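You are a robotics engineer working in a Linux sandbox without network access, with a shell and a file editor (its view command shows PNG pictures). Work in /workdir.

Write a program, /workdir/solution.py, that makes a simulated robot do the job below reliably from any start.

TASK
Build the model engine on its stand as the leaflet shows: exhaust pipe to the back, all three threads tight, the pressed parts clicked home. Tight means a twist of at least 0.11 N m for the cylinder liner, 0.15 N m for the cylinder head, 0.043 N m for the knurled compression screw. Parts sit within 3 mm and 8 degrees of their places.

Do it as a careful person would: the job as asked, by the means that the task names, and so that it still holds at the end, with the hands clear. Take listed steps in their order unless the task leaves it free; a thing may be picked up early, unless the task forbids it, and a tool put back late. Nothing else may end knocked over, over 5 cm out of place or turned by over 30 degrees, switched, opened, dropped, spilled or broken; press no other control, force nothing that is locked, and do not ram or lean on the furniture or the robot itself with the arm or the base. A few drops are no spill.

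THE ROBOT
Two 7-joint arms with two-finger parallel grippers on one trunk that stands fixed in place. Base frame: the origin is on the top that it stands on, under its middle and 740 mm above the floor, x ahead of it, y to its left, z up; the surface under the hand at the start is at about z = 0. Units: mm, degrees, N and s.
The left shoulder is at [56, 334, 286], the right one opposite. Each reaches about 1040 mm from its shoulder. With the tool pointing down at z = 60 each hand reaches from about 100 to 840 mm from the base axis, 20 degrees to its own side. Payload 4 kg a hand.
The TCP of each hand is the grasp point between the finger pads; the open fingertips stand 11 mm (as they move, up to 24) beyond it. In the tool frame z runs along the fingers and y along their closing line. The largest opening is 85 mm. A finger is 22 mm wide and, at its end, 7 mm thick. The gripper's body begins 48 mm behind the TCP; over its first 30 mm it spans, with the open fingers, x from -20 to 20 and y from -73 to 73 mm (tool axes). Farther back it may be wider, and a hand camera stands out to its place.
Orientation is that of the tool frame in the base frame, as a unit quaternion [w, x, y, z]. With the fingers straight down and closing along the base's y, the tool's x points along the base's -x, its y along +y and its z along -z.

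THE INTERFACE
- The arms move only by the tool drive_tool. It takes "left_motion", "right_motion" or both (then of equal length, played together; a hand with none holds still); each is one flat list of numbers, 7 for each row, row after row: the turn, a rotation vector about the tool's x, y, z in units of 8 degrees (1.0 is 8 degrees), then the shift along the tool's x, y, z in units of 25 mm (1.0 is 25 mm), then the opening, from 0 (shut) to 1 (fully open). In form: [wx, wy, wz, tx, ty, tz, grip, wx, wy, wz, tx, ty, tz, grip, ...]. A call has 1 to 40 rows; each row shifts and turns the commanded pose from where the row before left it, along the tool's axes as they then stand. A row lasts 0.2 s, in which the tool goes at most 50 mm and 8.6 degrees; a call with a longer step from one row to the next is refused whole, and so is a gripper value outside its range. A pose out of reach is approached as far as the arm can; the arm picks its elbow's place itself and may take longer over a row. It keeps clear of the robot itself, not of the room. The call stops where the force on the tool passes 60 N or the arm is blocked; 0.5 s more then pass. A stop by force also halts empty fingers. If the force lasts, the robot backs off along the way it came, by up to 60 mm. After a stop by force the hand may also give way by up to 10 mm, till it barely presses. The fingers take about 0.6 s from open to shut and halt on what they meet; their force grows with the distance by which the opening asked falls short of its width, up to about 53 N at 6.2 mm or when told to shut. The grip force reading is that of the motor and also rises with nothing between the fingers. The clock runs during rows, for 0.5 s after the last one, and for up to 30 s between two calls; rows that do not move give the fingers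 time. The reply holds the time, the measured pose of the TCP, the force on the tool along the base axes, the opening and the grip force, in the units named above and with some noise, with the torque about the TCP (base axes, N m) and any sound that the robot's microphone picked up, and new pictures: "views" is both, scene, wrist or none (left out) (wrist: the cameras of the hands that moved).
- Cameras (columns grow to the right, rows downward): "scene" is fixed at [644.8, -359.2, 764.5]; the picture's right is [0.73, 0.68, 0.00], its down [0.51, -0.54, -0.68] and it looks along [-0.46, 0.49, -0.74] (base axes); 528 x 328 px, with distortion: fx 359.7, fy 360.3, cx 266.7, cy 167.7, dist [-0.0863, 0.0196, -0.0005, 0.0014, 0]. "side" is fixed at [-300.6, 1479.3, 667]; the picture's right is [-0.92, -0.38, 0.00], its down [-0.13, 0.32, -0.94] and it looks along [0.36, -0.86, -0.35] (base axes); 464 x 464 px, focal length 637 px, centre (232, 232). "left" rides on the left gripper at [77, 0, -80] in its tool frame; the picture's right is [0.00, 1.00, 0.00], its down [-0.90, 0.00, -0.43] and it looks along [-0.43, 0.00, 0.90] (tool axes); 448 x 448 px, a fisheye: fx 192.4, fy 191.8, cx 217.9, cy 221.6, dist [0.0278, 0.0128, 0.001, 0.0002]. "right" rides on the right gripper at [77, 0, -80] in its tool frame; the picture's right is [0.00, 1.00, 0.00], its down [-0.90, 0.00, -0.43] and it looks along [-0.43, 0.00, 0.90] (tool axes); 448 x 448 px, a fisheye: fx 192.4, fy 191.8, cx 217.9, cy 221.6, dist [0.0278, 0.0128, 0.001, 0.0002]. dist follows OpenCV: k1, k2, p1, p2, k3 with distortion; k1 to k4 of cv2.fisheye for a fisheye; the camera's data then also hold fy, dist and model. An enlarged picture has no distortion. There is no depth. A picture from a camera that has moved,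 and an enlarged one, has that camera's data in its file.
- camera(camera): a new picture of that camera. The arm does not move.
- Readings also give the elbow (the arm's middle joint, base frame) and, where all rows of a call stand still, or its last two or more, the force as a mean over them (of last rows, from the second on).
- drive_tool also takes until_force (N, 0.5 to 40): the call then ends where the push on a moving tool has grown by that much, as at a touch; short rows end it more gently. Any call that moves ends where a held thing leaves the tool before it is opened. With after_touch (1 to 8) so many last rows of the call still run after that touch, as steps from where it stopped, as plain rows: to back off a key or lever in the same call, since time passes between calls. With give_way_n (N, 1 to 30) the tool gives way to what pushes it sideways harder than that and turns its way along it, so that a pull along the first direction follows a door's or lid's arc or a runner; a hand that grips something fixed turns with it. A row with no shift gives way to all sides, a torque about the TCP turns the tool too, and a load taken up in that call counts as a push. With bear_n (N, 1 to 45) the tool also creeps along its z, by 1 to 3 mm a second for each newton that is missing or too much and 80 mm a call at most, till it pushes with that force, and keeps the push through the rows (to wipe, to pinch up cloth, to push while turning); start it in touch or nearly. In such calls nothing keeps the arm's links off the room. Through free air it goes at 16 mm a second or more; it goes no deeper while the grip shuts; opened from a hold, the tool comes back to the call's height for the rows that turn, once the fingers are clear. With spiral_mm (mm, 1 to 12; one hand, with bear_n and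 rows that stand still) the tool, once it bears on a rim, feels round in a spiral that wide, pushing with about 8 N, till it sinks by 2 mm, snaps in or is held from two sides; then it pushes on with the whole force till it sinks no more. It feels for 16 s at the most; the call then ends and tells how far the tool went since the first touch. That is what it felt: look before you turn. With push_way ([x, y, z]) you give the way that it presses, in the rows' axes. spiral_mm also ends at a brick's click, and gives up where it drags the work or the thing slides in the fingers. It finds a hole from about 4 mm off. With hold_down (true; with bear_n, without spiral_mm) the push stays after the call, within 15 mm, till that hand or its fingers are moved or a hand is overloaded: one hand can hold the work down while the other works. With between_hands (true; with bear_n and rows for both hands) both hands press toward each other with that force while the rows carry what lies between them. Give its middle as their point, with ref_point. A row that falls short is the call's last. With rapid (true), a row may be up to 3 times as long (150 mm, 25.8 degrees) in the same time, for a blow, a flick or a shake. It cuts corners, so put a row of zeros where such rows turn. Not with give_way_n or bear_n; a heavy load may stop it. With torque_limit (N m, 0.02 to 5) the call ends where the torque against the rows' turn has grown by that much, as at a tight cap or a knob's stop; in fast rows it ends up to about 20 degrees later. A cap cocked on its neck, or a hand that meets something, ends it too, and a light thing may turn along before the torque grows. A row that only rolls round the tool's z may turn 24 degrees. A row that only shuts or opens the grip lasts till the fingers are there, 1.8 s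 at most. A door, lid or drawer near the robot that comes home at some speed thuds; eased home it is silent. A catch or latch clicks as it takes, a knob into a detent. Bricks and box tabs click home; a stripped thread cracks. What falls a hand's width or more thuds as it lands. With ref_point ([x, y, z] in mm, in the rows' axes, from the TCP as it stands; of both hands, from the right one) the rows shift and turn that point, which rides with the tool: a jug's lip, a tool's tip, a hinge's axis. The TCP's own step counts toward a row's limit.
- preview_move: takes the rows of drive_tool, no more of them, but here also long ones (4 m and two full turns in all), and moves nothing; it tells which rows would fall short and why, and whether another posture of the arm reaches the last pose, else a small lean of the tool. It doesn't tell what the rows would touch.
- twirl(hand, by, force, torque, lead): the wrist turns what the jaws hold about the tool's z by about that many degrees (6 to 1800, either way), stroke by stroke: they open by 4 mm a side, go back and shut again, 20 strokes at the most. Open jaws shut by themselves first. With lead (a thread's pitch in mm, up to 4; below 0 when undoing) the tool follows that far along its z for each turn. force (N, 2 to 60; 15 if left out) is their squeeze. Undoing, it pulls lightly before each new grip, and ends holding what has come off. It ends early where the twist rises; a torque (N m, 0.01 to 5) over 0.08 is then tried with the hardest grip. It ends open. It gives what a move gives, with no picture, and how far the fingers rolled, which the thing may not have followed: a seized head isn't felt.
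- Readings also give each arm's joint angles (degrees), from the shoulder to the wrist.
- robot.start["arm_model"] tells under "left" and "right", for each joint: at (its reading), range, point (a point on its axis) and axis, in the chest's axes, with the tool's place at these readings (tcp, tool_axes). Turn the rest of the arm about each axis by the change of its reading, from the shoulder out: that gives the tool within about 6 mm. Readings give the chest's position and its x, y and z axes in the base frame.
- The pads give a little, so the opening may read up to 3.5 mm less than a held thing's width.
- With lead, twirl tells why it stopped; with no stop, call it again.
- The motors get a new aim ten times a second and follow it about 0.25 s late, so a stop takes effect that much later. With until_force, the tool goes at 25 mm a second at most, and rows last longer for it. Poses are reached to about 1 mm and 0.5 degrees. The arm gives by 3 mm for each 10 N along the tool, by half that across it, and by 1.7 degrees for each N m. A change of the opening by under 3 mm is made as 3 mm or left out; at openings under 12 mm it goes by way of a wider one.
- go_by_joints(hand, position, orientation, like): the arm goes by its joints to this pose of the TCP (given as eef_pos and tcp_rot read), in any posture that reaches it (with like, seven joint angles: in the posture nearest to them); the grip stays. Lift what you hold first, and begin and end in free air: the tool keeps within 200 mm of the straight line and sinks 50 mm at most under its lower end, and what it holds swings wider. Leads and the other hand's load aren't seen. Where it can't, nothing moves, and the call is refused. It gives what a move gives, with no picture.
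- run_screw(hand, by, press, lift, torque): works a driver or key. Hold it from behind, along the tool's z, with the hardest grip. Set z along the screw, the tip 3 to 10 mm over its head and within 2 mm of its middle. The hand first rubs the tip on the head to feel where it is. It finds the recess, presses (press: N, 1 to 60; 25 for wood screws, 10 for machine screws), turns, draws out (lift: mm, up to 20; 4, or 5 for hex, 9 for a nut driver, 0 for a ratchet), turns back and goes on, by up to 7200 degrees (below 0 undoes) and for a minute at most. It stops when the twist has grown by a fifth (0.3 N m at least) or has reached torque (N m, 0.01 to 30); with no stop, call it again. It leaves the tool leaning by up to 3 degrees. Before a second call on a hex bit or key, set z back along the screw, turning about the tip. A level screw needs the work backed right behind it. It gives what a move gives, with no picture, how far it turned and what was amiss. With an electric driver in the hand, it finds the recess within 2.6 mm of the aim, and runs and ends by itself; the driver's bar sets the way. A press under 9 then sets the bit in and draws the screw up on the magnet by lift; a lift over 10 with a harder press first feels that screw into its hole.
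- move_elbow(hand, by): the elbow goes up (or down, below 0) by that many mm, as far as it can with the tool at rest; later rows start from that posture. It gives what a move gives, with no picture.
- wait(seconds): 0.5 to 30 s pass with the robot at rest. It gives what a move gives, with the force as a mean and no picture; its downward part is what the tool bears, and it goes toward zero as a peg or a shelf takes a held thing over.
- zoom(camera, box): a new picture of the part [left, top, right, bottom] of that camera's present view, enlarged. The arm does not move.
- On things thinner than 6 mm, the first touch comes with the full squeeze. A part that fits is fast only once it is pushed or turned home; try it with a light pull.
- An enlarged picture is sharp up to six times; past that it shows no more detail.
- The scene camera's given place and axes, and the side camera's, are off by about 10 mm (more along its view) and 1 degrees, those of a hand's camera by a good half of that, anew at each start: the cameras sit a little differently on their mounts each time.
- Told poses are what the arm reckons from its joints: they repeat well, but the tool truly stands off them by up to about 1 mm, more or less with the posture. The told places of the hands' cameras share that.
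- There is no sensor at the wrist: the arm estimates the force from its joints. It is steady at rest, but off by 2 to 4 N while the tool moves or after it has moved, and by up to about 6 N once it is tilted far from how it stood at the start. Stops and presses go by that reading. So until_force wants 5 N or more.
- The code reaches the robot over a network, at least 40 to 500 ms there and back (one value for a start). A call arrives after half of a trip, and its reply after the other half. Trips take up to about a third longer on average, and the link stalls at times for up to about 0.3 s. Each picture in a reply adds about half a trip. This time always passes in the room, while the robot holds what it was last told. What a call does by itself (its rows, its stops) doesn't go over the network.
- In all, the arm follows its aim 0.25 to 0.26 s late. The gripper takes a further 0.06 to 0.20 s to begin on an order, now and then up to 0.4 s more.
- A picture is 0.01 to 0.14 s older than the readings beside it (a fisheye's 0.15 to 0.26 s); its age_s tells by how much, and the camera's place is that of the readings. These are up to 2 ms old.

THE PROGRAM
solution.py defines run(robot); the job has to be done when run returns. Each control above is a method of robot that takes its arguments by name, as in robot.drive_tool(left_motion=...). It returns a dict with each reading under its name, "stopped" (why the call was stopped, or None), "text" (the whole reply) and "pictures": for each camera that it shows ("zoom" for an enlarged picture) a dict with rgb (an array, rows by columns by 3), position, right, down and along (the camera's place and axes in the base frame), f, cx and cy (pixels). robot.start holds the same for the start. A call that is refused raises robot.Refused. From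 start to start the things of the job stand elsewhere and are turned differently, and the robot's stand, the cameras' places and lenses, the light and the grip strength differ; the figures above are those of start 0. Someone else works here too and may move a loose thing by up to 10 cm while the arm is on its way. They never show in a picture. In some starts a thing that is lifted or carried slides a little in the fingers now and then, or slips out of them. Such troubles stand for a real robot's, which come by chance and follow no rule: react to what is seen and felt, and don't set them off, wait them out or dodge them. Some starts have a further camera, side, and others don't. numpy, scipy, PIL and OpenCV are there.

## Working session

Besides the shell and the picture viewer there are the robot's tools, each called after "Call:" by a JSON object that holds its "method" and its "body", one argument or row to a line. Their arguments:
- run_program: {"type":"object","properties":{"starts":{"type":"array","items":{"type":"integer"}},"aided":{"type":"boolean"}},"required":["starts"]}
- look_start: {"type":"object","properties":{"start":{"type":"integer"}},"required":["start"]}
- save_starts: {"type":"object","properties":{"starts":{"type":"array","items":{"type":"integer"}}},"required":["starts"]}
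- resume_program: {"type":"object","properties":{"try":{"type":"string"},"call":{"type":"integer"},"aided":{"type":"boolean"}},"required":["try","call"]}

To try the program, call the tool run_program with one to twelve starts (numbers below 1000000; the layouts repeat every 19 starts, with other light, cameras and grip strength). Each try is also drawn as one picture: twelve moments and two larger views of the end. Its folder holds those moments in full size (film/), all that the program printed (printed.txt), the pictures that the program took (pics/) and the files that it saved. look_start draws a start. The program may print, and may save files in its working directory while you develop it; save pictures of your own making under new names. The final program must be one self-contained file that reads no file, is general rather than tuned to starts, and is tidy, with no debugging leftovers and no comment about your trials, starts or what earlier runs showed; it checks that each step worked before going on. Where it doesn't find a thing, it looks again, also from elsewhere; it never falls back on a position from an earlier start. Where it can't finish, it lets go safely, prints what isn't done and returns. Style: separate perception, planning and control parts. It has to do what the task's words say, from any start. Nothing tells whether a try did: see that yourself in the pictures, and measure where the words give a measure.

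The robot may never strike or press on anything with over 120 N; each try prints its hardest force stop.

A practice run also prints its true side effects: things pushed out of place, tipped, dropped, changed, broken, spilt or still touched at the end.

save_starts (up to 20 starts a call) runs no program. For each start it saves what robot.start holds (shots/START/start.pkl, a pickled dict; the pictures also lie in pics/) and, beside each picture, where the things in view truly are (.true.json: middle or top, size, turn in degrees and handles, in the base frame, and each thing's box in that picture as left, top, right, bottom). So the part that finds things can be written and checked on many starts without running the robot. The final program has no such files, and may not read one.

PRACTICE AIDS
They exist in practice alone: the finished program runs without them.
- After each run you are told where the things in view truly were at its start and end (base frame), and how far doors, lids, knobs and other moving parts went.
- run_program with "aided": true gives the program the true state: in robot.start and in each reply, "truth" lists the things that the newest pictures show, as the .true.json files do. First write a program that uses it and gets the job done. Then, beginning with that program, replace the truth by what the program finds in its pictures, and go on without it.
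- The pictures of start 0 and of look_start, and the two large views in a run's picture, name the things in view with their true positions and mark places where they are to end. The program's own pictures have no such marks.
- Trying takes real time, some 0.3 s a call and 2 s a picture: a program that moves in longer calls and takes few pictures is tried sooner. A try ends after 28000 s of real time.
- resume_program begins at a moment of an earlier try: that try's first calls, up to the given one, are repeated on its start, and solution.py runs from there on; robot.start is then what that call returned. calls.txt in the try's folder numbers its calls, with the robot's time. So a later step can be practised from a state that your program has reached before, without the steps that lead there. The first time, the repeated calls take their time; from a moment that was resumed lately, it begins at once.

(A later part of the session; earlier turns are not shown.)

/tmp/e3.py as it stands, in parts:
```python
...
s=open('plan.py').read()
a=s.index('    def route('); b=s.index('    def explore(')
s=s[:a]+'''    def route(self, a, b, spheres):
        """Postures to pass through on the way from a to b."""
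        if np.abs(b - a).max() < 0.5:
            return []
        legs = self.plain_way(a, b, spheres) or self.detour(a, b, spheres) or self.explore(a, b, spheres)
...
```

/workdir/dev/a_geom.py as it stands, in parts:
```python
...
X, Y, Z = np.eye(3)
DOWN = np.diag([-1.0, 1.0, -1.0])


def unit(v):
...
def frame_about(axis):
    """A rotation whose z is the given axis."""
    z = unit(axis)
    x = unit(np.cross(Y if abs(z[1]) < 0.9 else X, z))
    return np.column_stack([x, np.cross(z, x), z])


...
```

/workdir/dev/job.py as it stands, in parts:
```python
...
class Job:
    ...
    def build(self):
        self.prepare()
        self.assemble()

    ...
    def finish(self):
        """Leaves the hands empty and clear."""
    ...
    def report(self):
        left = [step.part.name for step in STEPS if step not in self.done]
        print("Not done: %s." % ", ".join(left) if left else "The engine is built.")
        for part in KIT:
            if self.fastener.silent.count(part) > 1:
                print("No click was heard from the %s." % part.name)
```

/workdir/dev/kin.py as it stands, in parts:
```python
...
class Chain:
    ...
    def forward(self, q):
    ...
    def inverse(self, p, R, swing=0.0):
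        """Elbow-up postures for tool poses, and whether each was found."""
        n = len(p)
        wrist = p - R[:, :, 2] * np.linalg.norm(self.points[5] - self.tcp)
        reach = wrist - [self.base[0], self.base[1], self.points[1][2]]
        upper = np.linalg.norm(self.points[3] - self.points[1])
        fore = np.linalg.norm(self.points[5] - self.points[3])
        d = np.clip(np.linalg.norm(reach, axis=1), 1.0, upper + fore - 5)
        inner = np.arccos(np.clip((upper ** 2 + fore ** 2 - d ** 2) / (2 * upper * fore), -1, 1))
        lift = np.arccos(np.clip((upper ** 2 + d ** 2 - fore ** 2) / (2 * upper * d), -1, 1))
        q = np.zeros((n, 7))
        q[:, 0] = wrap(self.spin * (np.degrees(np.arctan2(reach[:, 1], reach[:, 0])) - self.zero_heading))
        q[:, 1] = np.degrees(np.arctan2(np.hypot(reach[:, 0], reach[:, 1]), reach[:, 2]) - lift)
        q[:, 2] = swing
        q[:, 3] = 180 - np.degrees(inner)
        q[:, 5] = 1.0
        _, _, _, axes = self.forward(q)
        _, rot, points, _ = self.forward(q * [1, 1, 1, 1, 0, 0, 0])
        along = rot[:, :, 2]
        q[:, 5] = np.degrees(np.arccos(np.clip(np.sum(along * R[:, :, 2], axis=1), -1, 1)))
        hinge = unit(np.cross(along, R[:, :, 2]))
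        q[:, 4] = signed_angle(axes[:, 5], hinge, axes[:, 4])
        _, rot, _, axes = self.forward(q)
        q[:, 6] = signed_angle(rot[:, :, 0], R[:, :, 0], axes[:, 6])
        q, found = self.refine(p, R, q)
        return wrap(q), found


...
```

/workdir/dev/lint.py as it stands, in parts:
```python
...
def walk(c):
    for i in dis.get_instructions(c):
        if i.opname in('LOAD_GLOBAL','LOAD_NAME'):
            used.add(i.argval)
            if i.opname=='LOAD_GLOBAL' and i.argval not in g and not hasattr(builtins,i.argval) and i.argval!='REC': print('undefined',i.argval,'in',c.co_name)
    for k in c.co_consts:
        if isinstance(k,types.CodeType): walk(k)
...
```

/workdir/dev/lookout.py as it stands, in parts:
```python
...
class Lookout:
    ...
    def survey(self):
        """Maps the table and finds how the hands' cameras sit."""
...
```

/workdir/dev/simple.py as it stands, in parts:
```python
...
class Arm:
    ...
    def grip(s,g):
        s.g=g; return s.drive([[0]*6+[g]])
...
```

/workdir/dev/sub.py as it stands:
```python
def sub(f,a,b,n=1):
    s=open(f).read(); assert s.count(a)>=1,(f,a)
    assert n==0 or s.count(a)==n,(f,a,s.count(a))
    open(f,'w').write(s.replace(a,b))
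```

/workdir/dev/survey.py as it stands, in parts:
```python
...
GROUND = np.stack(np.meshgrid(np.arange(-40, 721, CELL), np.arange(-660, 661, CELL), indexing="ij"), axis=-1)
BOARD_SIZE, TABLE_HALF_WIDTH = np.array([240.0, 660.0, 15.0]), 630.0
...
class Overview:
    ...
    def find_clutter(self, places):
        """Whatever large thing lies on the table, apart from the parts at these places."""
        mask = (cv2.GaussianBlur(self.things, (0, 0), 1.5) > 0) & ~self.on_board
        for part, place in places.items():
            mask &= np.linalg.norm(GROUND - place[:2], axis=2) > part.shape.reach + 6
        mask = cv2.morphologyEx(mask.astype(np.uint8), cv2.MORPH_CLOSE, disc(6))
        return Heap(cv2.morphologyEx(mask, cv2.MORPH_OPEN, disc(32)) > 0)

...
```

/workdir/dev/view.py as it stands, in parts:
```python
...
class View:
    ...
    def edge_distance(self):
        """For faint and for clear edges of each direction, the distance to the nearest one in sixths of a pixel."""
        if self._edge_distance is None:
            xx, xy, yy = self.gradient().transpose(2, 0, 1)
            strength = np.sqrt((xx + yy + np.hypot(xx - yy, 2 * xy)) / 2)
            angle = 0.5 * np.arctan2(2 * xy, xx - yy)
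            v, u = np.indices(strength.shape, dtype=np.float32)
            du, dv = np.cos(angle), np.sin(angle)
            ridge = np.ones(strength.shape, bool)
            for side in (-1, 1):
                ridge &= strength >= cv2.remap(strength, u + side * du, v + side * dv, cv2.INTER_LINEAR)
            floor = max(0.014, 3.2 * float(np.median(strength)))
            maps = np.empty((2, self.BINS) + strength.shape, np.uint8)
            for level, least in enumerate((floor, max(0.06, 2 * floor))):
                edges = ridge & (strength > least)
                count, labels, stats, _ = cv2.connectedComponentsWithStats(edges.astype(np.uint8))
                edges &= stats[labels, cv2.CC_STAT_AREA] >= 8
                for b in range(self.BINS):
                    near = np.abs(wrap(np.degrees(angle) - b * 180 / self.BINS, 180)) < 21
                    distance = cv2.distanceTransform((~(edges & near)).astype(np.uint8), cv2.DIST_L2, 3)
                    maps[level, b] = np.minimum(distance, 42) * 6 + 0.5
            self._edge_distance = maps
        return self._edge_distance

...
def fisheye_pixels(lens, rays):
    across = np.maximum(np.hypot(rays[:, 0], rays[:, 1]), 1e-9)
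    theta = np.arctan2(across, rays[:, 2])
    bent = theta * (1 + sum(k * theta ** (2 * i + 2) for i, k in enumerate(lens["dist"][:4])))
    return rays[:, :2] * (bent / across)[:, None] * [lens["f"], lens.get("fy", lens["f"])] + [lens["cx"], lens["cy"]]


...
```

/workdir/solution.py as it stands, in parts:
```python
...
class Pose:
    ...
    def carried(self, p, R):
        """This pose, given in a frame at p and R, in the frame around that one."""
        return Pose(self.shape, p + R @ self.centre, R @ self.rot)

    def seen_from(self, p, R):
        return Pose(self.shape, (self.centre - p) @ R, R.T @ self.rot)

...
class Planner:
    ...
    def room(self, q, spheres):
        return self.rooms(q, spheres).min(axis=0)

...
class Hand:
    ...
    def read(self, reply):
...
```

```bash
cd /workdir/dev; cat grip.py hand.py
```

```text
# ----------------------------------------------------------------------------
# Planning: grips and places to set a part down
# ----------------------------------------------------------------------------

HOVER, SIGHT = 80.0, 70.0
PAD_HALF_WIDTH, PAD_LENGTH = 11.0, 34.0
STANDING, LYING, HANGING = "standing", "lying", "as it hangs"


class Grip:
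    """A tool pose that takes a part. The lean is the angle between the tool and the part's axis.
    A grip with an attitude is for setting the part down so; one without is for fitting it."""

    def __init__(self, part, pose, p, R, lean, cost):
        self.part, self.pose, self.p, self.R, self.lean, self.cost = part, pose, p, R, lean, cost
        self.held = pose.seen_from(p, R)
        self.hand = self.opening = self.posture = self.attitude = None


def is_endwise(held):
    return abs(held.axis[1]) > 0.7


def span(part, held):
    """How wide a held part is between the pads."""
    return part.shape.length if is_endwise(held) else part.width


def tool_for(held, goal):
    """The tool pose that brings a part, held so, to the goal."""
    R = goal.rot @ held.rot.T
    return goal.centre - R @ held.centre, R


def load_spheres(held):
    """Spheres that cover a part in the hand."""
    angle = np.radians(np.arange(0, 360, 30))
    around = np.column_stack([np.cos(angle), np.sin(angle), 0 * angle]) @ held.rot.T
    points = [held.at(height) + (radius - 1) * around for radius, low, high in held.shape.drums if high - low > 2
              for height in np.linspace(low + 1, high - 1, 2 + int((high - low) / 14))]
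    rows = [np.column_stack([np.vstack(points), np.ones(12 * len(points))])]
    if held.shape.rod:
        start, end, radius, height = held.shape.rod
        rows += [[*(held.at(height) + x * held.rot[:, 0]), radius] for x in np.linspace(start, end, 6)]
    return np.vstack(rows)


def azimuths(part, pose, all_round=False):
    """Frames about the part's axis, one for each closing line that is worth a try."""
    if part.shape.rod and not all_round:
        return [pose.rot @ turn(Z, angle) for angle in (0, 180, 15, -15, 165, -165)]
    base = turn(Z, heading(pose.axis)) @ turn(Y, pose.tilt)
    frames = [base @ turn(Z, angle) for angle in range(0, 360, 15)]
    return [frame for frame in frames if abs(frame[2, 1]) < 0.45]


def straight_grips(part, pose):
    """Grips along the part's axis, from its top."""
    grips = []
    for extra in (0, 3, 6):
        if part.hold + extra <= part.band[1] - 4 and pose.tilt < 58:
            p = pose.at(part.hold + extra + fingertip(part.width))
            grips += [Grip(part, pose, p, frame @ DOWN, 0.0, extra / 6 + abs(frame[2, 1]))
                      for frame in azimuths(part, pose)]
    return grips


def pad_places(part, lean):
    """Places of the part's middle between the pads, as tool x and z, and how surely each holds it."""
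    x, z = square_grid(30, 1.0).T
    z = z + fingertip(part.width) - 10
    along = np.array([np.sin(np.radians(lean)), -np.cos(np.radians(lean))])
    heights = np.arange(part.band[0] + 0.25, part.band[1], 0.5) - part.shape.length / 2
    lengths = []
    for off in (-1.8, 1.8):
        u = x[:, None] + heights * along[0] - off * along[1]
        v = fingertip(part.width) - (z[:, None] + heights * along[1] + off * along[0])
        lengths.append(0.5 * np.sum((np.abs(u) < PAD_HALF_WIDTH) & (v > 0) & (v < PAD_LENGTH), axis=1))
    sureness = np.minimum(np.minimum(*lengths), 16.0) - 0.03 * np.hypot(x, z - fingertip(part.width) + 6)
    lowest = (fingertip(part.width) - z) * along[1] - x * along[0] - PAD_HALF_WIDTH * abs(along[0]) + part.shape.length / 2
    for radius, _, high in part.shape.drums:
        if radius > part.width / 2 + 1:
            sureness[lowest - PAD_LENGTH * max(0, along[1]) < high + 3] = 0
    return np.column_stack([x, 0 * x, z])[sureness > 3], sureness[sureness > 3]


def tip_heights(part, places, R, middle_height):
    """How high the fingertips' lowest corner is when the part's middle is at that height."""
    corners = np.array([[x, y * (part.width / 2 + 10), fingertip(part.width)] for x in (-11, 11) for y in (-1, 1)])
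    return middle_height + (corners @ R[2]).min() - places @ R[2]


def from_above(frames):
    return [R for R in frames if R[2, 2] < -0.48 and R[2, 0] > -0.75]


def turning_grips(part, pose, attitude):
    """Grips with which the part can be set down standing, or else lying, on a flat top."""
    grips = []
    rest_height = part.shape.radius if attitude == LYING else part.shape.length / 2
    for lean in range(-150, 151, 5):
        pitch = rest_pitch(lean, attitude)
        frames = from_above(frame @ turn(Y, lean) @ DOWN for frame in azimuths(part, pose))
        if not frames or not -48 <= pitch <= 61:
            continue
        places, sureness = pad_places(part, lean)
        spare = tip_heights(part, places, tool_frame(0, pitch), rest_height)
        for R in frames:
            room = np.minimum(spare, tip_heights(part, places, R, pose.centre[2] - pose.bottom()))
            for least in (2.0, 4.0, 8.0):
                if (room >= least).any():
                    best = np.argmax(np.where(room >= least, sureness, -1))
                    cost = 6 / sureness[best] + 1 / least + 2 * abs(R[2, 1]) + (pitch / 90) ** 2 + (1 + R[2, 2]) * 0.8
                    grips.append(Grip(part, pose, pose.centre - R @ places[best], R, lean, cost))
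    return grips


def rest_pitch(lean, attitude):
    return lean - np.copysign(90, lean) if attitude == LYING else lean


def side_grips(part, pose):
    """Grips across the part at any lean, also with the pads' edges alone."""
    grips = []
    for lean in range(-180, 180, 15):
        places, sureness = pad_places(part, lean)
        for R in from_above(frame @ turn(Y, lean) @ DOWN for frame in azimuths(part, pose, part is RING)):
            room = tip_heights(part, places, R, pose.centre[2] - pose.bottom())
            for least in (2.5, 6.0, 12.0):
                for side in (-1, 0, 1):
                    fit = (room >= least) & (side * places[:, 0] >= 7 * abs(side))
                    if fit.any():
                        best = np.argmax(np.where(fit, sureness, -1))
                        cost = 12 / sureness[best] + 1 / least + 2 * abs(R[2, 1]) + 1 + R[2, 2] + abs(side) / 2
                        grips.append(Grip(part, pose, pose.centre - R @ places[best], R, lean, cost))
    return grips


def end_grips(part, pose):
    """Grips from end to end, for a part that lies along something."""
    if abs(pose.axis[2]) > 0.3:
        return []
    across = unit(np.cross(Z, pose.axis))
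    frame, tip = np.column_stack([across, pose.axis, np.cross(across, pose.axis)]), fingertip(part.shape.length)
    frames = from_above(frame @ turn(Z, flip) @ turn(Y, pitch) for flip in (0, 180) for pitch in range(-60, 61, 15))
    return [Grip(part, pose, pose.centre - R @ [x, 0, tip - depth], R, 90.0, 4 / depth + abs(x) / 5 + 1 + R[2, 2])
            for R in frames for x in (-6, -3, 0, 3, 6) for depth in (3, 5, 7, 10)]


def reachable(hand, p, R, spheres, without, least, hover=HOVER):
    """For tool poses that are come to from above: the postures over them, and their costs (inf if barred)."""
    planner, rises = hand.planner, (0.0, 12.0, 30.0, 55.0, hover)
    room = np.min([planner.hand_room(p + rise * Z, R, spheres, without) for rise in rises], axis=0)
    cost, above = np.full(len(p), np.inf), np.zeros((len(p), 7))
    free = np.flatnonzero(room >= least)
    if len(free):
        q, strain = planner.postures(p[free], R[free])
        above[free], found = hand.chain.refine(p[free] + rises[-1] * Z, R[free], q)
        inside = ((above[free] > hand.chain.low + 4) & (above[free] < hand.chain.high - 4)).all(axis=1)
        clear = np.minimum(planner.arm_room(q), planner.arm_room(above[free])) > 12
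        wide = np.min([planner.hand_room(p[free] + rise * Z, R[free], spheres[spheres[:, 2] < -20], without)
                       for rise in (rises[0], rises[-1])], axis=0)
        cost[free] = np.where(found & inside & clear & (wide > 4), strain + 0.8 / room[free].clip(0.5) + 5 / wide.clip(1), np.inf)
    return above, cost


def feasible(grips, hand, limit=160):
    """Those of the grips that the hand can take, the best first."""
    found = []
    grips = sorted(grips, key=lambda grip: grip.cost)
    for first in range(0, len(grips), limit):
        batch = grips[first:first + limit]
        part, own = batch[0].part, batch[0].pose.solids()
        width = span(part, batch[0].held)
        p, R = np.array([grip.p for grip in batch]), np.array([grip.R for grip in batch])
        shut = hand_spheres(width + 2)
        barred = (distance_to(own, np.einsum("nij,mj->nmi", R, shut[:, :3]) + p[:, None]) - shut[:, 3]).min(axis=1) < 0
        for play, penalty in ((14, 0.0), (7, 0.4)):
            todo = np.flatnonzero(~barred)
            if not len(todo):
                break
            spheres = np.vstack([hand_spheres(width), hand_spheres(width + play)])
            above, cost = reachable(hand, p[todo], R[todo], spheres, (part,), 1.2)
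            for i, posture, extra in zip(todo, above, cost):
                if np.isfinite(extra):
                    grip = copy.copy(batch[i])
                    grip.hand, grip.opening, grip.posture = hand, width + play, posture
                    grip.cost += extra + penalty
                    found.append(grip)
                    barred[i] = True
        if len(found) >= 12:
            break
    return sorted(found, key=lambda grip: grip.cost)


def goal_costs(hand, part, held, goals, hover=HOVER):
    """For poses that a held part might be brought to: the postures over them and their costs."""
    tools = [tool_for(held, goal) for goal in goals]
    p, R = np.array([tool[0] for tool in tools]), np.array([tool[1] for tool in tools])
    spheres = np.vstack([hand_spheres(span(part, held) + play) for play in (0, 9)])
    above, cost = reachable(hand, p, R, spheres, (part,), 0.8, hover)
    return above, cost + (above[:, 6] / 200) ** 2 + np.abs(above - hand.q).sum(axis=1) / 400


def best_goal(hand, part, held, goals, hover=HOVER, extra=0.0):
    above, cost = goal_costs(hand, part, held, goals, hover)
    best = int(np.argmin(cost + extra))
    return goals[best], above[best], (cost + extra)[best]


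def best_approach(hands, p, R, opening, without, roll=None):
    """Of several tool poses for an empty hand the best: the hand, the pose and the posture over it."""
    p = np.broadcast_to(p, (len(R), 3))
    for hand in hands:
        above, cost = reachable(hand, p, R, hand_spheres(opening), without, 0.8, 60.0)
        cost += np.abs(above - hand.q).max(axis=1) / 300 if roll is None else np.abs(hand.chain.roll(above) - roll) / 100
        best = cost.argmin()
        if np.isfinite(cost[best]):
            return hand, p[best], R[best], above[best]
    raise NoWay("neither hand can get at the engine")


def onward_costs(hands, part, goals):
    """How well a part that was laid down in each of these poses could then be stood up."""
    grips = sorted(turning_grips(part, goals[0], STANDING), key=lambda grip: grip.cost)
    samples = [next((grip for grip in grips if grip.lean * side > 0), None) for side in (-1, 1)]
    return np.min([goal_costs(hand, part, grip.held, goals)[1] for hand in hands for grip in samples if grip], axis=0)


def plan_rest(hand, part, held, tool, attitude, gap=0.0):
    """Where to set down a part that a tool at this pose holds: the part's pose there, the posture over that
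    and the cost; None if there is no place."""
    lean = np.degrees(np.arctan2(held.axis[0], -held.axis[2]))
    resting = held.carried(tool[0], tool[1] if attitude == HANGING else tool_frame(0, rest_pitch(lean, attitude)))
    height = resting.centre[2] - resting.bottom() + gap
    for rank, spot in enumerate(hand.planner.scene.free_spots(part, resting.centre)[:6]):
        goals = [Pose(part.shape, spot + height * Z, turn(Z, yaw) @ resting.rot) for yaw in range(0, 360, 20)]
        onward = onward_costs((hand, hand.planner.other), part, goals) if abs(resting.tilt - 90) < 20 else 0.0
        goal, posture, cost = best_goal(hand, part, held, goals, extra=onward)
        if np.isfinite(cost):
            return goal, posture, cost + 0.3 * rank
    return None


def plan_any_rest(hand, attitude):
    """Where to set down what a hand holds, in this attitude if that can be done."""
    for attitude, gap in ((attitude, 0), (STANDING, 0), (LYING, 0), (HANGING, 0), (HANGING, 8), (STANDING, 8)):
        rest = plan_rest(hand, hand.part, hand.held, (hand.p, hand.R), attitude, gap)
        if rest:
            return rest[:2]
    raise NoWay("there is no place to put the %s" % hand.part.name)


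def best_grip(options):
    """Of pairs of cost and grip the cheapest grip, if possible one that the arm gets to by a plain way; or None."""
    grips = [grip for _, grip in sorted(options, key=lambda option: option[0])]
    plain = (grip for grip in grips if grip.hand.planner.plain_way(
        np.append(PARKED[:6], grip.posture[6]), grip.posture, hand_spheres(grip.opening)))
    return next(plain, grips[0]) if grips else None


def plan_fitting(hands, step, pose, stand):
    """A grip with which the part can go straight to its place, or None. The first hand is preferred.
    The screw cannot be stood up on its tip, so it may be taken at a slant."""
    part, options = step.part, []
    grips = straight_grips(part, pose)
    if part is SCREW and not grips:
        grips = [grip for grip in turning_grips(part, pose, STANDING) if abs(grip.lean) <= 60]
    for rank, hand in enumerate(hands):
        for grip in feasible(grips, hand)[:6]:
            cost = best_goal(hand, part, grip.held, step.goals(stand), step.entry + SIGHT)[2]
            if np.isfinite(cost):
                options.append((grip.cost + cost + 0.8 * rank, grip))
    return best_grip(options)


def plan_carrying(hands, grips, attitude):
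    """The best of the grips for setting their part down in the open in this attitude, or None."""
    options = []
    for rank, hand in enumerate(hands):
        best_by_lean = {}
        for grip in feasible(grips, hand):
            best_by_lean.setdefault(grip.lean, grip)
        for grip in list(best_by_lean.values())[:4]:
            rest, grip.attitude = plan_rest(hand, grip.part, grip.held, (grip.p, grip.R), attitude), attitude
            if rest:
                options.append((grip.cost + rest[2] + 0.6 * rank, grip))
    return best_grip(options)


def plan_turning(hands, part, pose):
    """A grip with which to stand the part up, or else to lay it down, or None."""
    return (plan_carrying(hands, turning_grips(part, pose, STANDING) + straight_grips(part, pose), STANDING)
            or plan_carrying(hands, turning_grips(part, pose, LYING), LYING))


def plan_moving(hands, part, pose):
    """Any grip with which to get the part out of a tight place, or None."""
    return plan_carrying(hands, side_grips(part, pose), HANGING) or plan_carrying(hands, end_grips(part, pose), HANGING)


# ----------------------------------------------------------------------------
# Control: one arm
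# ----------------------------------------------------------------------------

class Hand:
    """Moves one arm and keeps its latest readings and what it holds."""

    def __init__(self, robot, name, scene):
        self.robot, self.name, self.scene = robot, name, scene
        self.chain = Chain(robot.start, name)
        self.planner = Planner(name, self.chain, scene)
        self.lens = robot.start["pictures"][name]
        self.mount = np.zeros(3), np.eye(3)
        self.offset = np.zeros(3)
        self.part = self.held = None
        self.read(robot.start)
        self.opening = min(self.width, FULL_OPENING)

    def read(self, reply):
        self.p = np.array(reply[self.name + "_eef_pos"], float) + self.offset
        self.R = from_quat(reply[self.name + "_tcp_rot"])
        self.q = np.array(reply[self.name + "_joint angles"], float)
        self.width = float(reply[self.name + "_width"])
        self.force = np.array(reply[self.name + "_force"], float)
        self.stopped = reply["stopped"] or ""
        self.scene.listen(reply)
        if self.part and "held thing left" in self.stopped:
            self.lose()

    def lose(self):
        part, pose = self.part, self.load()
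        self.part = self.held = None
        self.scene.note_fall(part, pose)
        raise Lost("the %s slipped out of the fingers" % part.name)

    @property
    def roll(self):
        return float(self.chain.roll(self.q))

    def load(self):
        """The pose of the held part."""
        return self.held.carried(self.p, self.R)

    def spheres(self):
        return np.vstack([hand_spheres(self.width)] + ([load_spheres(self.held)] if self.held else []))

    def holds(self, width):
        return max(width - 4.5, self.opening + 0.8) < self.width < width + 2.5

    def fingers(self):
        tip = fingertip(self.width)
        return [Box(self.p + self.R @ [0, side * (self.width / 2 + 7), tip - 25], [22, 13, 50], self.R) for side in (-1, 1)]

    def in_sight(self):
        """What stands in the way of the hand's own camera."""
        return self.fingers() + (self.load().solids() if self.held else [])

    def solids(self):
        joints = self.chain.forward(self.q[None])[2][0]
        links = [Cylinder(joints[a] - 40 * unit(joints[b] - joints[a]), joints[b] + 40 * unit(joints[b] - joints[a]),
                          ARM_RADIUS) for a, b in ((1, 3), (3, 5), (5, 6))]
        return links + [Box(self.p + self.R @ [15, 0, -70], [180, 150, 200], self.R)]

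    def row(self, shift=(0, 0, 0), spin=(0, 0, 0)):
        return [*(np.array(spin) / 8), *(np.array(shift) / 25), self.opening / FULL_OPENING]

    def drive(self, rows, **options):
        for first in range(0, len(rows), 40):
            motion = [float(v) for row in rows[first:first + 40] for v in row]
            self.read(self.robot.drive_tool(**{self.name + "_motion": motion}, **options))
            if self.stopped:
                break

    def follow(self, p, R, **options):
        """Leads the tool along a row of poses that begins where it is."""
        self.drive([self.row(R[i].T @ (p[i + 1] - p[i]), np.degrees(to_rotvec(R[i].T @ R[i + 1])))
                    for i in range(len(p) - 1)], **options)

    def line(self, p, R=None, step=25.0, **options):
        spin = np.zeros(3) if R is None else to_rotvec(self.R.T @ R)
        count = int(max(np.linalg.norm(p - self.p) / step, np.degrees(np.linalg.norm(spin)) / 8)) + 1
        t = np.linspace(0, 1, count + 1)[:, None]
        self.follow(self.p + t * (p - self.p), self.R @ from_rotvec(t * spin), **options)

    def swing(self, centre, degrees, rate=6.0, lead=0.0, **options):
        """Turns the tool clockwise about the upright through a point, sinking by the lead for each turn.
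        Returns how far it went."""
        angles = np.linspace(0, degrees, int(abs(degrees) / rate) + 2)[:, None]
        turns, before = from_rotvec(-np.radians(angles) * Z), self.R
        self.follow(centre + turns @ (self.p - centre) - angles / 360 * lead * Z, turns @ self.R, **options)
        return wrap(-heading((self.R @ before.T)[:, 0]) - degrees / 2) + degrees / 2

    def settle(self, p, R, within=0.5):
        """Corrects what the arm falls short of a pose, and tells whether nothing stood against it."""
        before = self.force
        for _ in range(4):
            spin = np.degrees(to_rotvec(self.R.T @ R))
            if np.linalg.norm(self.p - p) < within and np.linalg.norm(spin) < 0.6:
                break
            self.drive([self.row(0.7 * self.R.T @ (p - self.p), 0.7 * spin)])
            if self.force[2] - before[2] > 12:
                return False
        return True

    def descend(self, p, R, within=0.5):
        """Goes down to a pose in free air, and tells whether it met nothing on the way."""
        self.line(p + 2 * Z, R, step=5, until_force=11)
        return np.linalg.norm(self.p - p) < 6 and self.settle(p, R, within)

    def bear(self, force, **options):
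        """Pushes straight down."""
        self.drive([self.row()] * 4, bear_n=force, push_way=(self.R.T @ -Z).tolist(), **options)

    def rise(self, by):
        self.line(self.p + by * Z, step=12)

    def back_off(self):
        """Draws the hand up if it is close to something."""
        if not self.parked and self.planner.room(self.q[None], self.spheres())[0] < 10:
            self.rise(HOVER)

    def set_opening(self, width):
        self.opening = float(np.clip(width, 0, FULL_OPENING))
        self.drive([self.row()])

    def twirl(self, degrees, torque):
        """Turns a threaded part stroke by stroke. Returns how far the fingers rolled and whether the twist was reached."""
        reply = self.robot.twirl(hand=self.name, by=degrees, force=20, torque=torque, lead=float(np.sign(degrees)))
        self.read(reply)
        self.opening = min(self.width, FULL_OPENING)
        return abs(float(reply["fingers rolled"])), "torque asked" in self.stopped

    def travel(self, goal):
        """Goes to a posture by a free way, with the other arm out of the way."""
        self.planner.other.park()
        self.go(self.planner.route(self.q, goal, self.spheres()))

    def try_travel(self, goal):
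        """Tells whether there is a way to a posture, and takes it if so."""
        try:
            stops = self.planner.route(self.q, goal, self.spheres())
        except NoWay:
            return False
        self.planner.other.park()
        self.go(stops)
        return True

    def go(self, stops):
        for q in stops:
            p, R, _, _ = self.chain.forward(q[None])
            try:
                self.read(self.robot.go_by_joints(hand=self.name, position=p[0].tolist(), orientation=to_quat(R[0]),
                                                  like=q.tolist()))
            except self.robot.Refused:
                t = np.linspace(0, 1, 2 + int(np.abs(q - self.q).sum() / 3))[:, None]
                self.follow(*self.chain.forward(self.q + t * (q - self.q))[:2])
            if self.stopped:
                raise NoWay("the %s arm was stopped: %s" % (self.name, self.stopped))

    @property
    def parked(self):
        return np.abs(self.q - PARKED)[:6].max() < 12

    def park(self):
        if not self.parked:
            self.go(self.planner.route(self.q, np.append(PARKED[:6], self.q[6]), self.spheres()))
            self.planner.other.planner.other_solids = self.solids()

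    def camera(self):
        """The place and axes of the hand's camera."""
        axes = self.R @ CAMERA_AXES
        return self.p + self.R @ CAMERA_AT + axes @ self.mount[0], axes @ self.mount[1]

    def zoom(self, target, radius):
        """An enlarged picture of the ball of this radius about a point. From then on the tool's place is
        reckoned from that picture's camera, so that it agrees with what the picture shows."""
        place, axes = self.camera()
        frame = frame_about(target - place)
        ring = np.radians(np.arange(0, 360, 30))
        rays = (target - place + radius * (np.outer(np.cos(ring), frame[:, 0]) + np.outer(np.sin(ring), frame[:, 1]))) @ axes
        pixels = fisheye_pixels(self.lens, rays)
        middle = (pixels.min(axis=0) + pixels.max(axis=0)) / 2
        half = max(12.0, np.ptp(pixels, axis=0).max() / 2)
        size = np.array(self.lens["rgb"].shape[1::-1])
        box = np.concatenate([np.clip(middle - half, 0, size - 16), np.clip(middle + half, 16, size)])
        reply = self.robot.zoom(camera=self.name, box=[int(round(v)) for v in box])
        self.scene.listen(reply)
        picture = reply["pictures"]["zoom"]
        change = picture["position"] - self.R @ CAMERA_AT - self.p
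        self.p, self.offset = self.p + change, self.offset + change
        return View(picture, self)
```

```bash
cd /workdir/dev; cat handler.py job.py
```

```text
# ----------------------------------------------------------------------------
# Control: taking, setting down and fitting parts
# ----------------------------------------------------------------------------

PROBES = np.array([radius * turn(Z, angle)[:, 0] for radius, count in ((0.0, 1), (1.2, 6), (2.3, 12))
                   for angle in np.arange(count) * 360 / count])


class Handler:
    def __init__(self, hands, scene, lookout):
        self.hands, self.scene, self.lookout = hands, scene, lookout

    def take(self, grip):
        """Takes a part and lifts it."""
        hand, part, width = grip.hand, grip.part, span(grip.part, grip.held)
        hand.set_opening(grip.opening)
        hand.travel(grip.posture)
        seen = self.lookout.glance(hand, part, grip.pose, 3)
        log("hover", hand.name, "lean", grip.lean, seen.centre - grip.pose.centre, "fit %.2f" % seen.fit)
        if seen.fit < 0.3 or np.linalg.norm(seen.centre - grip.pose.centre) > 3.5:
            raise Lost("the %s is no longer where it was seen" % part.name)
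        p = grip.p + seen.centre - grip.pose.centre
        if not hand.descend(p, grip.R):
            raise Lost("the fingers met something on the way to the %s" % part.name)
        hand.set_opening(width - part.squeeze)
        if not hand.holds(width):
            hand.set_opening(grip.opening)
            raise Lost("the fingers did not close on the %s" % part.name)
        hand.held, hand.part = self.lookout.gripped(hand, part, seen), part
        self.scene.forget(part)
        hand.rise(HOVER)

    def let_go(self, hand, pose, rise):
        self.scene.poses[hand.part], width = pose, span(hand.part, hand.held)
        hand.part = hand.held = None
        hand.set_opening(width + 9)
        hand.rise(rise)

    def set_down(self, hand, attitude=STANDING):
        """Puts the held part on a free place of the board."""
        for _ in range(3):
            goal, posture = plan_any_rest(hand, attitude)
            log("set down at", goal.centre, goal.tilt)
            hand.travel(posture)
            if self.lookout.check_held(hand):
                break
        p, R = tool_for(hand.held, goal)
        if hand.descend(p + 5 * Z, R, 1.0):
            hand.line(p - 4 * Z, R, step=1.0, until_force=5)
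        log("set down", hand.p - p)
        self.let_go(hand, hand.load(), HOVER)

    def insert(self, hand, step):
        """Brings the held part onto its seat, and tells whether it got there."""
        for _ in range(5):
            goal, posture, cost = best_goal(hand, step.part, hand.held, step.goals(self.scene.stand), step.entry + SIGHT)
            if not np.isfinite(cost) or (step.light_host and self.scene.clicks < 0):
                break
            hand.travel(posture)
            if not self.lookout.check_held(hand):
                continue
            if not self.lookout.follow_engine(hand, step.host, goal.at(step.entry - step.rest)):
                self.lookout.review()
            elif self.lower(hand, step, step.goal(self.scene.stand, goal.yaw)):
                return True
        return False

    def lower(self, hand, step, goal):
        """Lowers the held part over its seat. If it lands on the rim, it feels round for the seat; on a light host,
        which a sideways push would work loose, it tries the spots nearby from above instead."""
        p, R = tool_for(hand.held, goal)
        for aim in p + (PROBES if step.light_host else PROBES[:1]):
            if not hand.descend(aim + (step.entry + 4) * Z, R, 0.35):
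                break
            hand.line(aim + (step.rest - 1.5) * Z, R, step=2, until_force=6)
            log("touch", hand.p - p)
            hand.bear(7)
            log("bear", hand.p - p, "rest", step.rest)
            if hand.p[2] - p[2] > step.seated_under and not step.light_host:
                hand.bear(9, spiral_mm=4)
                log("spiral", hand.p - p, hand.stopped)
            beside, over = np.linalg.norm((hand.p - p)[:2]), hand.p[2] - p[2]
            if beside > 4.5 or over < -4.5:
                break
            if over < step.seated_under:
                return True
            hand.rise(4)
        hand.line(p + (step.entry + SIGHT) * Z, R, step=10)
        return False

    def free_hands(self):
        """Draws the hands back from whatever they are close to, and empties them."""
        for hand in self.hands:
            hand.back_off()
            if hand.part:
                self.set_down(hand)

    def put_down_here(self, hand):
        """Lowers the held part until it rests on whatever is below."""
        hand.line(hand.p - hand.load().bottom() * Z, step=4, until_force=6)
        self.let_go(hand, hand.load(), HOVER)


# ----------------------------------------------------------------------------
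# Control: making parts fast
# ----------------------------------------------------------------------------

TWIST, KNURL_TWIST = 0.3, 0.25
PRESSES, LAST_PUSH = (15, 22, 30, 38, 45), 16.0
BAR_ROOM, BAR_PLAY, PIPE_AT = 40.0, 22.0, 36.0


class Fastener:
    def __init__(self, scene, lookout):
        self.scene, self.lookout = scene, lookout
        self.silent = []

    def come_to(self, part, height, opening, yaws=range(0, 360, 15), roll=None):
        """Brings a hand down over a seated part, with the TCP at this height over the part's foot."""
        def place():
            return self.scene.poses[part].foot + height * Z

        frames = np.array([tool_frame(yaw) for yaw in yaws])
        hands = self.lookout.handiest(place())
        hand, _, R, posture = best_approach(hands, place(), frames, opening, (part,), roll)
        hand.set_opening(opening)
        hand.travel(posture)
        if not self.lookout.follow_engine(hand, HEAD if part is SCREW else part, None):
            raise Lost("the %s is not on its seat" % part.name)
        if not hand.descend(place(), R, 0.4):
            raise Lost("the fingers met something at the %s" % part.name)
        return hand

    def tighten(self, part):
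        """Screws a part down until a further turn no longer moves it."""
        hand = self.come_to(part, part.hold + fingertip(part.width), part.width + 9)
        for _ in range(7):
            rolled, reached = hand.twirl(1500, TWIST)
            log("twirl", rolled, reached, hand.p)
            if reached and rolled < 20:
                break
        hand.rise(HOVER)
        return reached and rolled < 20

    def start_screw(self, hand):
        """Turns the screw into its thread while it is still held."""
        upright = angle_between(hand.R[:, 2], -Z) < 10
        degrees = min(120.0 if upright else 45.0, 150 - hand.roll)
        hand.swing(hand.load().centre, max(0.0, degrees), lead=1.0, torque_limit=KNURL_TWIST)

    def tighten_screw(self):
        """Turns the knurl half a turn at a time, with the bar between the pads, until the pads slip on it."""
        yaw = self.scene.poses[SCREW].yaw
        hand = self.come_to(SCREW, SCREW.hold + fingertip(SCREW.width), BAR_ROOM, (yaw, yaw + 180), roll=-70)
        centre, lowest, stiff, tight = hand.p.copy(), hand.p[2] - 3, False, False
        hand.swing(centre, -self.lookout.bar_lag(hand), rate=8)
        for _ in range(20):
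            hand.set_opening(SCREW.width - 3)
            if not hand.holds(SCREW.width):
                hand.set_opening(BAR_ROOM)
                raise Lost("the fingers did not close on the %s" % SCREW.name)
            if stiff:
                rolled = hand.swing(centre, BAR_PLAY, lead=1.0)
            else:
                rolled = hand.swing(centre, np.clip(90 - hand.roll, 40, 180), lead=1.0, torque_limit=KNURL_TWIST)
            stopped = bool(hand.stopped)
            hand.set_opening(BAR_ROOM)
            lag = self.lookout.bar_lag(hand)
            log("stroke", rolled, stopped, hand.p - centre, hand.name, hand.roll)
            tight, stiff = stiff and rolled > 12 and lag > rolled - 8, stopped or lag > 8
            if tight or (rolled < 12 and not stopped):
                break
            hand.swing(centre, -lag - 180 * (hand.roll - lag > 45), rate=8)
            centre[2] = max(centre[2] - (rolled - lag) / 360, lowest)
            hand.settle(centre, tool_frame(heading(hand.R[:, 1]) - 90))
        hand.rise(HOVER)
        return tight

    def press(self, part):
        """Presses a part home with the shut fingertips, harder and harder until it clicks.
        One that has borne the hardest push twice is left as it is."""
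        hand = self.come_to(part, part.shape.length + fingertip(0) + 6, 0.0)
        start = hand.p.copy()
        hand.line(start - 12 * Z, step=2, until_force=6)
        log("press touch", hand.p - start + 6 * Z)
        for force in PRESSES:
            hand.bear(force)
            log("press", force, hand.p - start + 6 * Z, self.scene.clicks)
            if self.scene.clicks > 0:
                break
        else:
            hand.line(hand.p - LAST_PUSH * Z, step=1.5)
            log("last push", hand.p - start + 6 * Z, self.scene.clicks, hand.stopped)
        hand.line(start + HOVER * Z, step=12)
        if self.scene.clicks <= 0:
            self.silent.append(part)
        return self.scene.clicks > 0 or self.silent.count(part) > 1

    def aim_pipe(self):
        """Sets the exhaust pipe to the back, which can be done until the head clamps its ring."""
        for _ in range(6):
            if abs(self.lookout.pipe_error()) < 4 or abs(error := self.lookout.pipe_error()) < 4:
                return True
            self.turn_pipe(error)
        return False

    def turn_pipe(self, error):
        """Takes the exhaust pipe loosely between the fingers and swings it round."""
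        ring = self.scene.poses[RING]
        frames = np.array([tool_frame(ring.yaw + flip, pitch) for flip in (0, 180) for pitch in (-30, -15, 0, 15, 30)])
        places = ring.centre + PIPE_AT * ring.rot[:, 0] - (fingertip(12) - 6) * frames[:, :, 2]
        hand, p, R, posture = best_approach(self.lookout.handiest(ring.centre), places, frames, 24.0, (RING,))
        hand.set_opening(24)
        hand.travel(posture)
        hand.zoom(ring.centre, 60)
        if hand.descend(p, R):
            hand.set_opening(10)
            hand.swing(ring.centre, np.clip(error, -40, 40), rate=3, until_force=12)
            hand.set_opening(24)
        hand.rise(HOVER)


# ----------------------------------------------------------------------------
# The job
# ----------------------------------------------------------------------------

ATTEMPTS, SURVEYS, SETBACKS = 16, 3, 3
NEARBY = 170.0


class Job:
    def __init__(self, robot):
        self.scene = Scene(robot.start)
        self.hands = [Hand(robot, name, self.scene) for name in ("left", "right")]
        for hand, other in zip(self.hands, self.hands[::-1]):
            hand.planner.other, hand.planner.other_solids = other, other.solids()
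        self.lookout = Lookout(self.hands, self.scene)
        self.handler = Handler(self.hands, self.scene, self.lookout)
        self.fastener = Fastener(self.scene, self.lookout)
        self.done = []

    def build(self):
        self.prepare()
        self.assemble()

    def prepare(self):
        for hand in self.hands:
            hand.rise(max(0.0, 390 - hand.p[2]))
        for _ in range(SURVEYS):
            try:
                for hand in self.hands:
                    hand.back_off()
                    hand.park()
                return self.lookout.survey()
            except NoWay as trouble:
                print("Looking again: %s." % trouble)
        raise NoWay("the table could not be made out")

    def assemble(self):
        """Takes the steps in their order, and goes back by one if its part has come loose."""
        for _ in range(SETBACKS + 1):
            try:
                for step in STEPS[len(self.done):]:
                    checkpoint(self, step.part.name.split()[-1])
                    self.install(step)
                    self.done.append(step)
                break
            except Loose as trouble:
                print("Going back: %s." % trouble)
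                self.done.pop()
        self.look_over()

    def install(self, step):
        """Works on a step until it is seen to be done. If troubles pile up, the whole table is looked at anew."""
        self.scene.clicks, fast, troubles, surveys = 0, False, 0, 0
        for _ in range(ATTEMPTS):
            try:
                self.handler.free_hands()
                if troubles >= 3:
                    if surveys == SURVEYS:
                        break
                    troubles, surveys = 0, surveys + 1
                    self.lookout.survey_again()
                if fast or self.seat(step):
                    fast = self.fasten(step)
                    if fast and self.lookout.confirms(step, self.lookout.review()):
                        return
                    fast = fast and step.fastening is not None
            except Loose:
                raise
            except Exception as trouble:
                print("Looking again: %s." % trouble)
                log("LOST", repr(trouble), "" if isinstance(trouble, (Lost, NoWay)) else __import__("traceback").format_exc())
                fast, troubles = False, troubles + (1 if isinstance(trouble, Lost) else 3)
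        raise NoWay("the %s would not go on" % step.part.name)

    def seat(self, step):
        """Brings a part a move nearer to its seat, and tells whether it is on it."""
        part, scene = step.part, self.scene
        pose = self.lookout.locate(part)
        if not step.is_seated(pose, scene.stand):
            grip = self.choose_grip(step, pose)
            self.handler.take(grip)
            if grip.attitude:
                self.handler.set_down(grip.hand, grip.attitude)
                return False
            if not self.handler.insert(grip.hand, step):
                self.handler.set_down(grip.hand)
                self.check_host(step)
                return False
            if part is SCREW:
                self.fastener.start_screw(grip.hand)
            self.handler.let_go(grip.hand, step.goal(scene.stand, grip.hand.load().yaw, step.rest), step.entry + 40)
        scene.mounted.add(part)
        return part not in (RING, HEAD) or self.fastener.aim_pipe()

    def choose_grip(self, step, pose):
        """A grip that fits the part or turns it upright; failing that, one that moves it, or a neighbour, into the open."""
        part, scene, hands = step.part, self.scene, self.lookout.handiest(pose.centre)
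        loose = [other for other in KIT if other not in scene.mounted and scene.place_of(other) is not None]
        gaps = {other: np.linalg.norm(scene.place_of(other) - pose.centre) for other in loose if other is not part}
        neighbours = sorted((other for other in gaps if gaps[other] < NEARBY), key=gaps.get)
        for other in [None] + [other for other in neighbours if other in scene.rough]:
            if other:
                self.lookout.locate(other)
            grip = plan_fitting(hands, step, pose, scene.stand) or plan_turning(hands, part, pose)
            if grip:
                return grip
        for other in [part] + [other for other in neighbours if other is not SCREW]:
            grip = plan_moving(hands, other, scene.poses[other])
            if grip:
                return grip
        raise NoWay("there is no way to take hold of the %s" % part.name)

    def check_host(self, step):
        if step.light_host:
            if self.scene.clicks < 0 or not self.lookout.confirms(step_of(step.host), self.lookout.review()):
                raise Loose("the %s has come loose" % step.host.name)

    def fasten(self, step):
        if step.fastening == "thread":
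            return self.fastener.tighten(step.part)
        if step.fastening == "knurl":
            return self.fastener.tighten_screw()
        return step.fastening is None or self.fastener.press(step.part)

    def look_over(self):
        """Takes a step off the list of those done if its part is no longer seen at its place."""
        doubtful = [step for step in self.done if step.part not in (LINER, PISTON)]
        for _ in range(3):
            views = self.lookout.review() if doubtful else []
            doubtful = [step for step in doubtful if not self.lookout.confirms(step, views)]
        self.done = [step for step in self.done if step not in doubtful]

    def finish(self):
        """Leaves the hands empty and clear."""
        for attempt in range(4):
            try:
                for hand in self.hands:
                    if hand.part and attempt > 1:
                        self.handler.put_down_here(hand)
                self.handler.free_hands()
                for hand in self.hands:
                    hand.park()
                return
            except Exception as trouble:
                print("Clearing the hands: %s." % trouble)

    def report(self):
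        left = [step.part.name for step in STEPS if step not in self.done]
        print("Not done: %s." % ", ".join(left) if left else "The engine is built.")
        for part in KIT:
            if self.fastener.silent.count(part) > 1:
                print("No click was heard from the %s." % part.name)
```

```bash
cd /workdir/dev; cat > top.txt <<'E'
"""Builds the model engine on its stand, in the order of the leaflet.

Perception  The hands' cameras map the table from above by colour. Each part, and the stand, is then placed
            exactly by fitting its outline to enlarged pictures; a held part is followed in the same way.
Planning    Grips, places to stand a part up at, and ways for the arms that keep clear of what was seen.
Control     Taking, seating, screwing and pressing. Each step is confirmed by feel, by ear and in new pictures;
            a part that has moved or slipped is sought again.
"""

E
cat > end.txt <<'E'


def run(robot):
    job = Job(robot)
    try:
        job.build()
    except Exception as trouble:
        print("Giving up: %s." % trouble)
    job.finish()
    job.report()
E
cat > final.sh <<'E'
cd /workdir/dev; cat top.txt a_geom.py kin.py space.py view.py shape.py parts.py survey.py scene.py plan.py plan2.py grip.py hand.py lookout.py handler.py job.py end.txt | grep -vE '^\s*(log|checkpoint)\(' > ../solution.py; python3 lint.py
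E
sh final.sh; wc ../solution.py; grep -nE 'true_of|miss\(|log\(|traceback|open\(|truth|pickle' ../solution.py; awk 'length>125' ../solution.py | wc -l; awk '{print length}' ../solution.py | sort -n | tail -12; python3 -m pyflakes ../solution.py 2>&1 | head; grep -n '#' ../solution.py | grep -v -- '-----'
```

```text
unknown attrs ['Refused', 'drive_tool', 'go_by_joints']
unused ['run'] []
  2461  14801 120574 ../solution.py
300:            image = cv2.GaussianBlur(np.log(self.rgb.astype(np.float32) + 22), (0, 0), 1.1)
858:    image = np.log(cv2.GaussianBlur(view.rgb.astype(np.float32), (0, 0), 0.8) + 12)
2
123
123
124
124
124
124
124
125
125
125
127
130
python3.13: No module named pyflakes
18:# Geometry (mm, degrees)
80:# The robot's build, and solids to keep clear of
250:# Perception: pictures, edges and the fitting of shapes to them
654:# The kit: its parts, the stand and the leaflet's steps
827:# Perception: the table as seen from above
835:# Logarithms of red over green, blue over green and brightness, each with its spread.
1175:# Planning: postures, ways and places to look from
1362:# Planning: grips and places to set a part down
1663:# Control: one arm
1856:# Control: leading the cameras about
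2092:# Control: taking, setting down and fitting parts
2189:# Control: making parts fast
2303:# The job
```

```bash
cd /workdir; python3 - <<'E'
import ast
t=ast.parse(open('solution.py').read())
for f in ast.walk(t):
    if isinstance(f,ast.FunctionDef):
        st={n.id for n in ast.walk(f) if isinstance(n,ast.Name) and isinstance(n.ctx,ast.Store)}|{a.arg for a in f.args.args}
        ld={n.id for n in ast.walk(f) if isinstance(n,ast.Name) and isinstance(n.ctx,ast.Load)}
        u=st-ld-{'_','self'}
        if u: print(f.name,f.lineno,u)
E
awk 'length>124 {print NR": "$0}' solution.py
```

```text
inverse 131 {'points'}
edge_distance 305 {'count'}
edges 723 {'with_rod', 'view'}
939:         smooth += cv2.GaussianBlur((small - smooth) * weight, (0, 0), sigma) / (cv2.GaussianBlur(weight, (0, 0), sigma) + 0.02)
984:         self.clear = (self.find_clutter({}).outline > 0) & (np.abs(GROUND[..., 1] - board.centre[1]) < TABLE_HALF_WIDTH - 70)
1148:             self.poses[part] = self.poses[part].seen_from(self.stand.centre, self.stand.rot).carried(stand.centre, stand.rot)
1523:         cost[free] = np.where(found & inside & clear & (wide > 4), strain + 0.8 / room[free].clip(0.5) + 5 / wide.clip(1), np.inf)
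1841:         rays = (target - place + radius * (np.outer(np.cos(ring), frame[:, 0]) + np.outer(np.sin(ring), frame[:, 1]))) @ axes
```

```bash
cd /workdir/dev; python3 - <<'E'
from sub import sub
sub('kin.py','_, rot, points, _ = self.forward(q * [1, 1, 1, 1, 0, 0, 0])','_, rot, _, _ = self.forward(q * [1, 1, 1, 1, 0, 0, 0])')
sub('view.py','count, labels, stats, _ = cv2','_, labels, stats, _ = cv2')
sub('survey.py','''        smooth += cv2.GaussianBlur((small - smooth) * weight, (0, 0), sigma) / (cv2.GaussianBlur(weight, (0, 0), sigma) + 0.02)
''','''        share = cv2.GaussianBlur(weight, (0, 0), sigma) + 0.02
        smooth += cv2.GaussianBlur((small - smooth) * weight, (0, 0), sigma) / share
''')
sub('survey.py','''        self.clear = (self.find_clutter({}).outline > 0) & (np.abs(GROUND[..., 1] - board.centre[1]) < TABLE_HALF_WIDTH - 70)
''','''        on_table = np.abs(GROUND[..., 1] - board.centre[1]) < TABLE_HALF_WIDTH - 70
        self.clear = on_table & (self.find_clutter({}).outline > 0)
''')
sub('scene.py','''            self.poses[part] = self.poses[part].seen_from(self.stand.centre, self.stand.rot).carried(stand.centre, stand.rot)
''','''            on_stand = self.poses[part].seen_from(self.stand.centre, self.stand.rot)
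            self.poses[part] = on_stand.carried(stand.centre, stand.rot)
''')
sub('grip.py','''        cost[free] = np.where(found & inside & clear & (wide > 4), strain + 0.8 / room[free].clip(0.5) + 5 / wide.clip(1), np.inf)
''','''        tightness = 0.8 / room[free].clip(0.5) + 5 / wide.clip(1)
        cost[free] = np.where(found & inside & clear & (wide > 4), strain + tightness, np.inf)
''')
sub('hand.py','''        frame = frame_about(target - place)
        ring = np.radians(np.arange(0, 360, 30))
        rays = (target - place + radius * (np.outer(np.cos(ring), frame[:, 0]) + np.outer(np.sin(ring), frame[:, 1]))) @ axes
        pixels = fisheye_pixels(self.lens, rays)
''','''        rim = target + radius * CLOCK_FACE @ frame_about(target - place).T
        pixels = fisheye_pixels(self.lens, (rim - place) @ axes)
''')
sub('a_geom.py','''DOWN = np.diag([-1.0, 1.0, -1.0])
''','''DOWN = np.diag([-1.0, 1.0, -1.0])
CLOCK_FACE = np.array([[np.cos(angle), np.sin(angle), 0] for angle in np.radians(np.arange(0, 360, 30))])
''')
sub('space.py','''        angle = np.radians(np.arange(0, 360, 30))
        around = np.column_stack([np.cos(angle), np.sin(angle), 0 * angle]) @ frame_about(self.axis).T
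''','''        around = CLOCK_FACE @ frame_about(self.axis).T
''')
sub('grip.py','''    angle = np.radians(np.arange(0, 360, 30))
    around = np.column_stack([np.cos(angle), np.sin(angle), 0 * angle]) @ held.rot.T
''','''    around = CLOCK_FACE @ held.rot.T
''')
E
sh final.sh; cp -r /workdir/dev /workdir/dev_bak_032; cp ../solution.py /workdir/final_032.py
```

```text
unknown attrs ['Refused', 'drive_tool', 'go_by_joints']
unused ['run'] []
```

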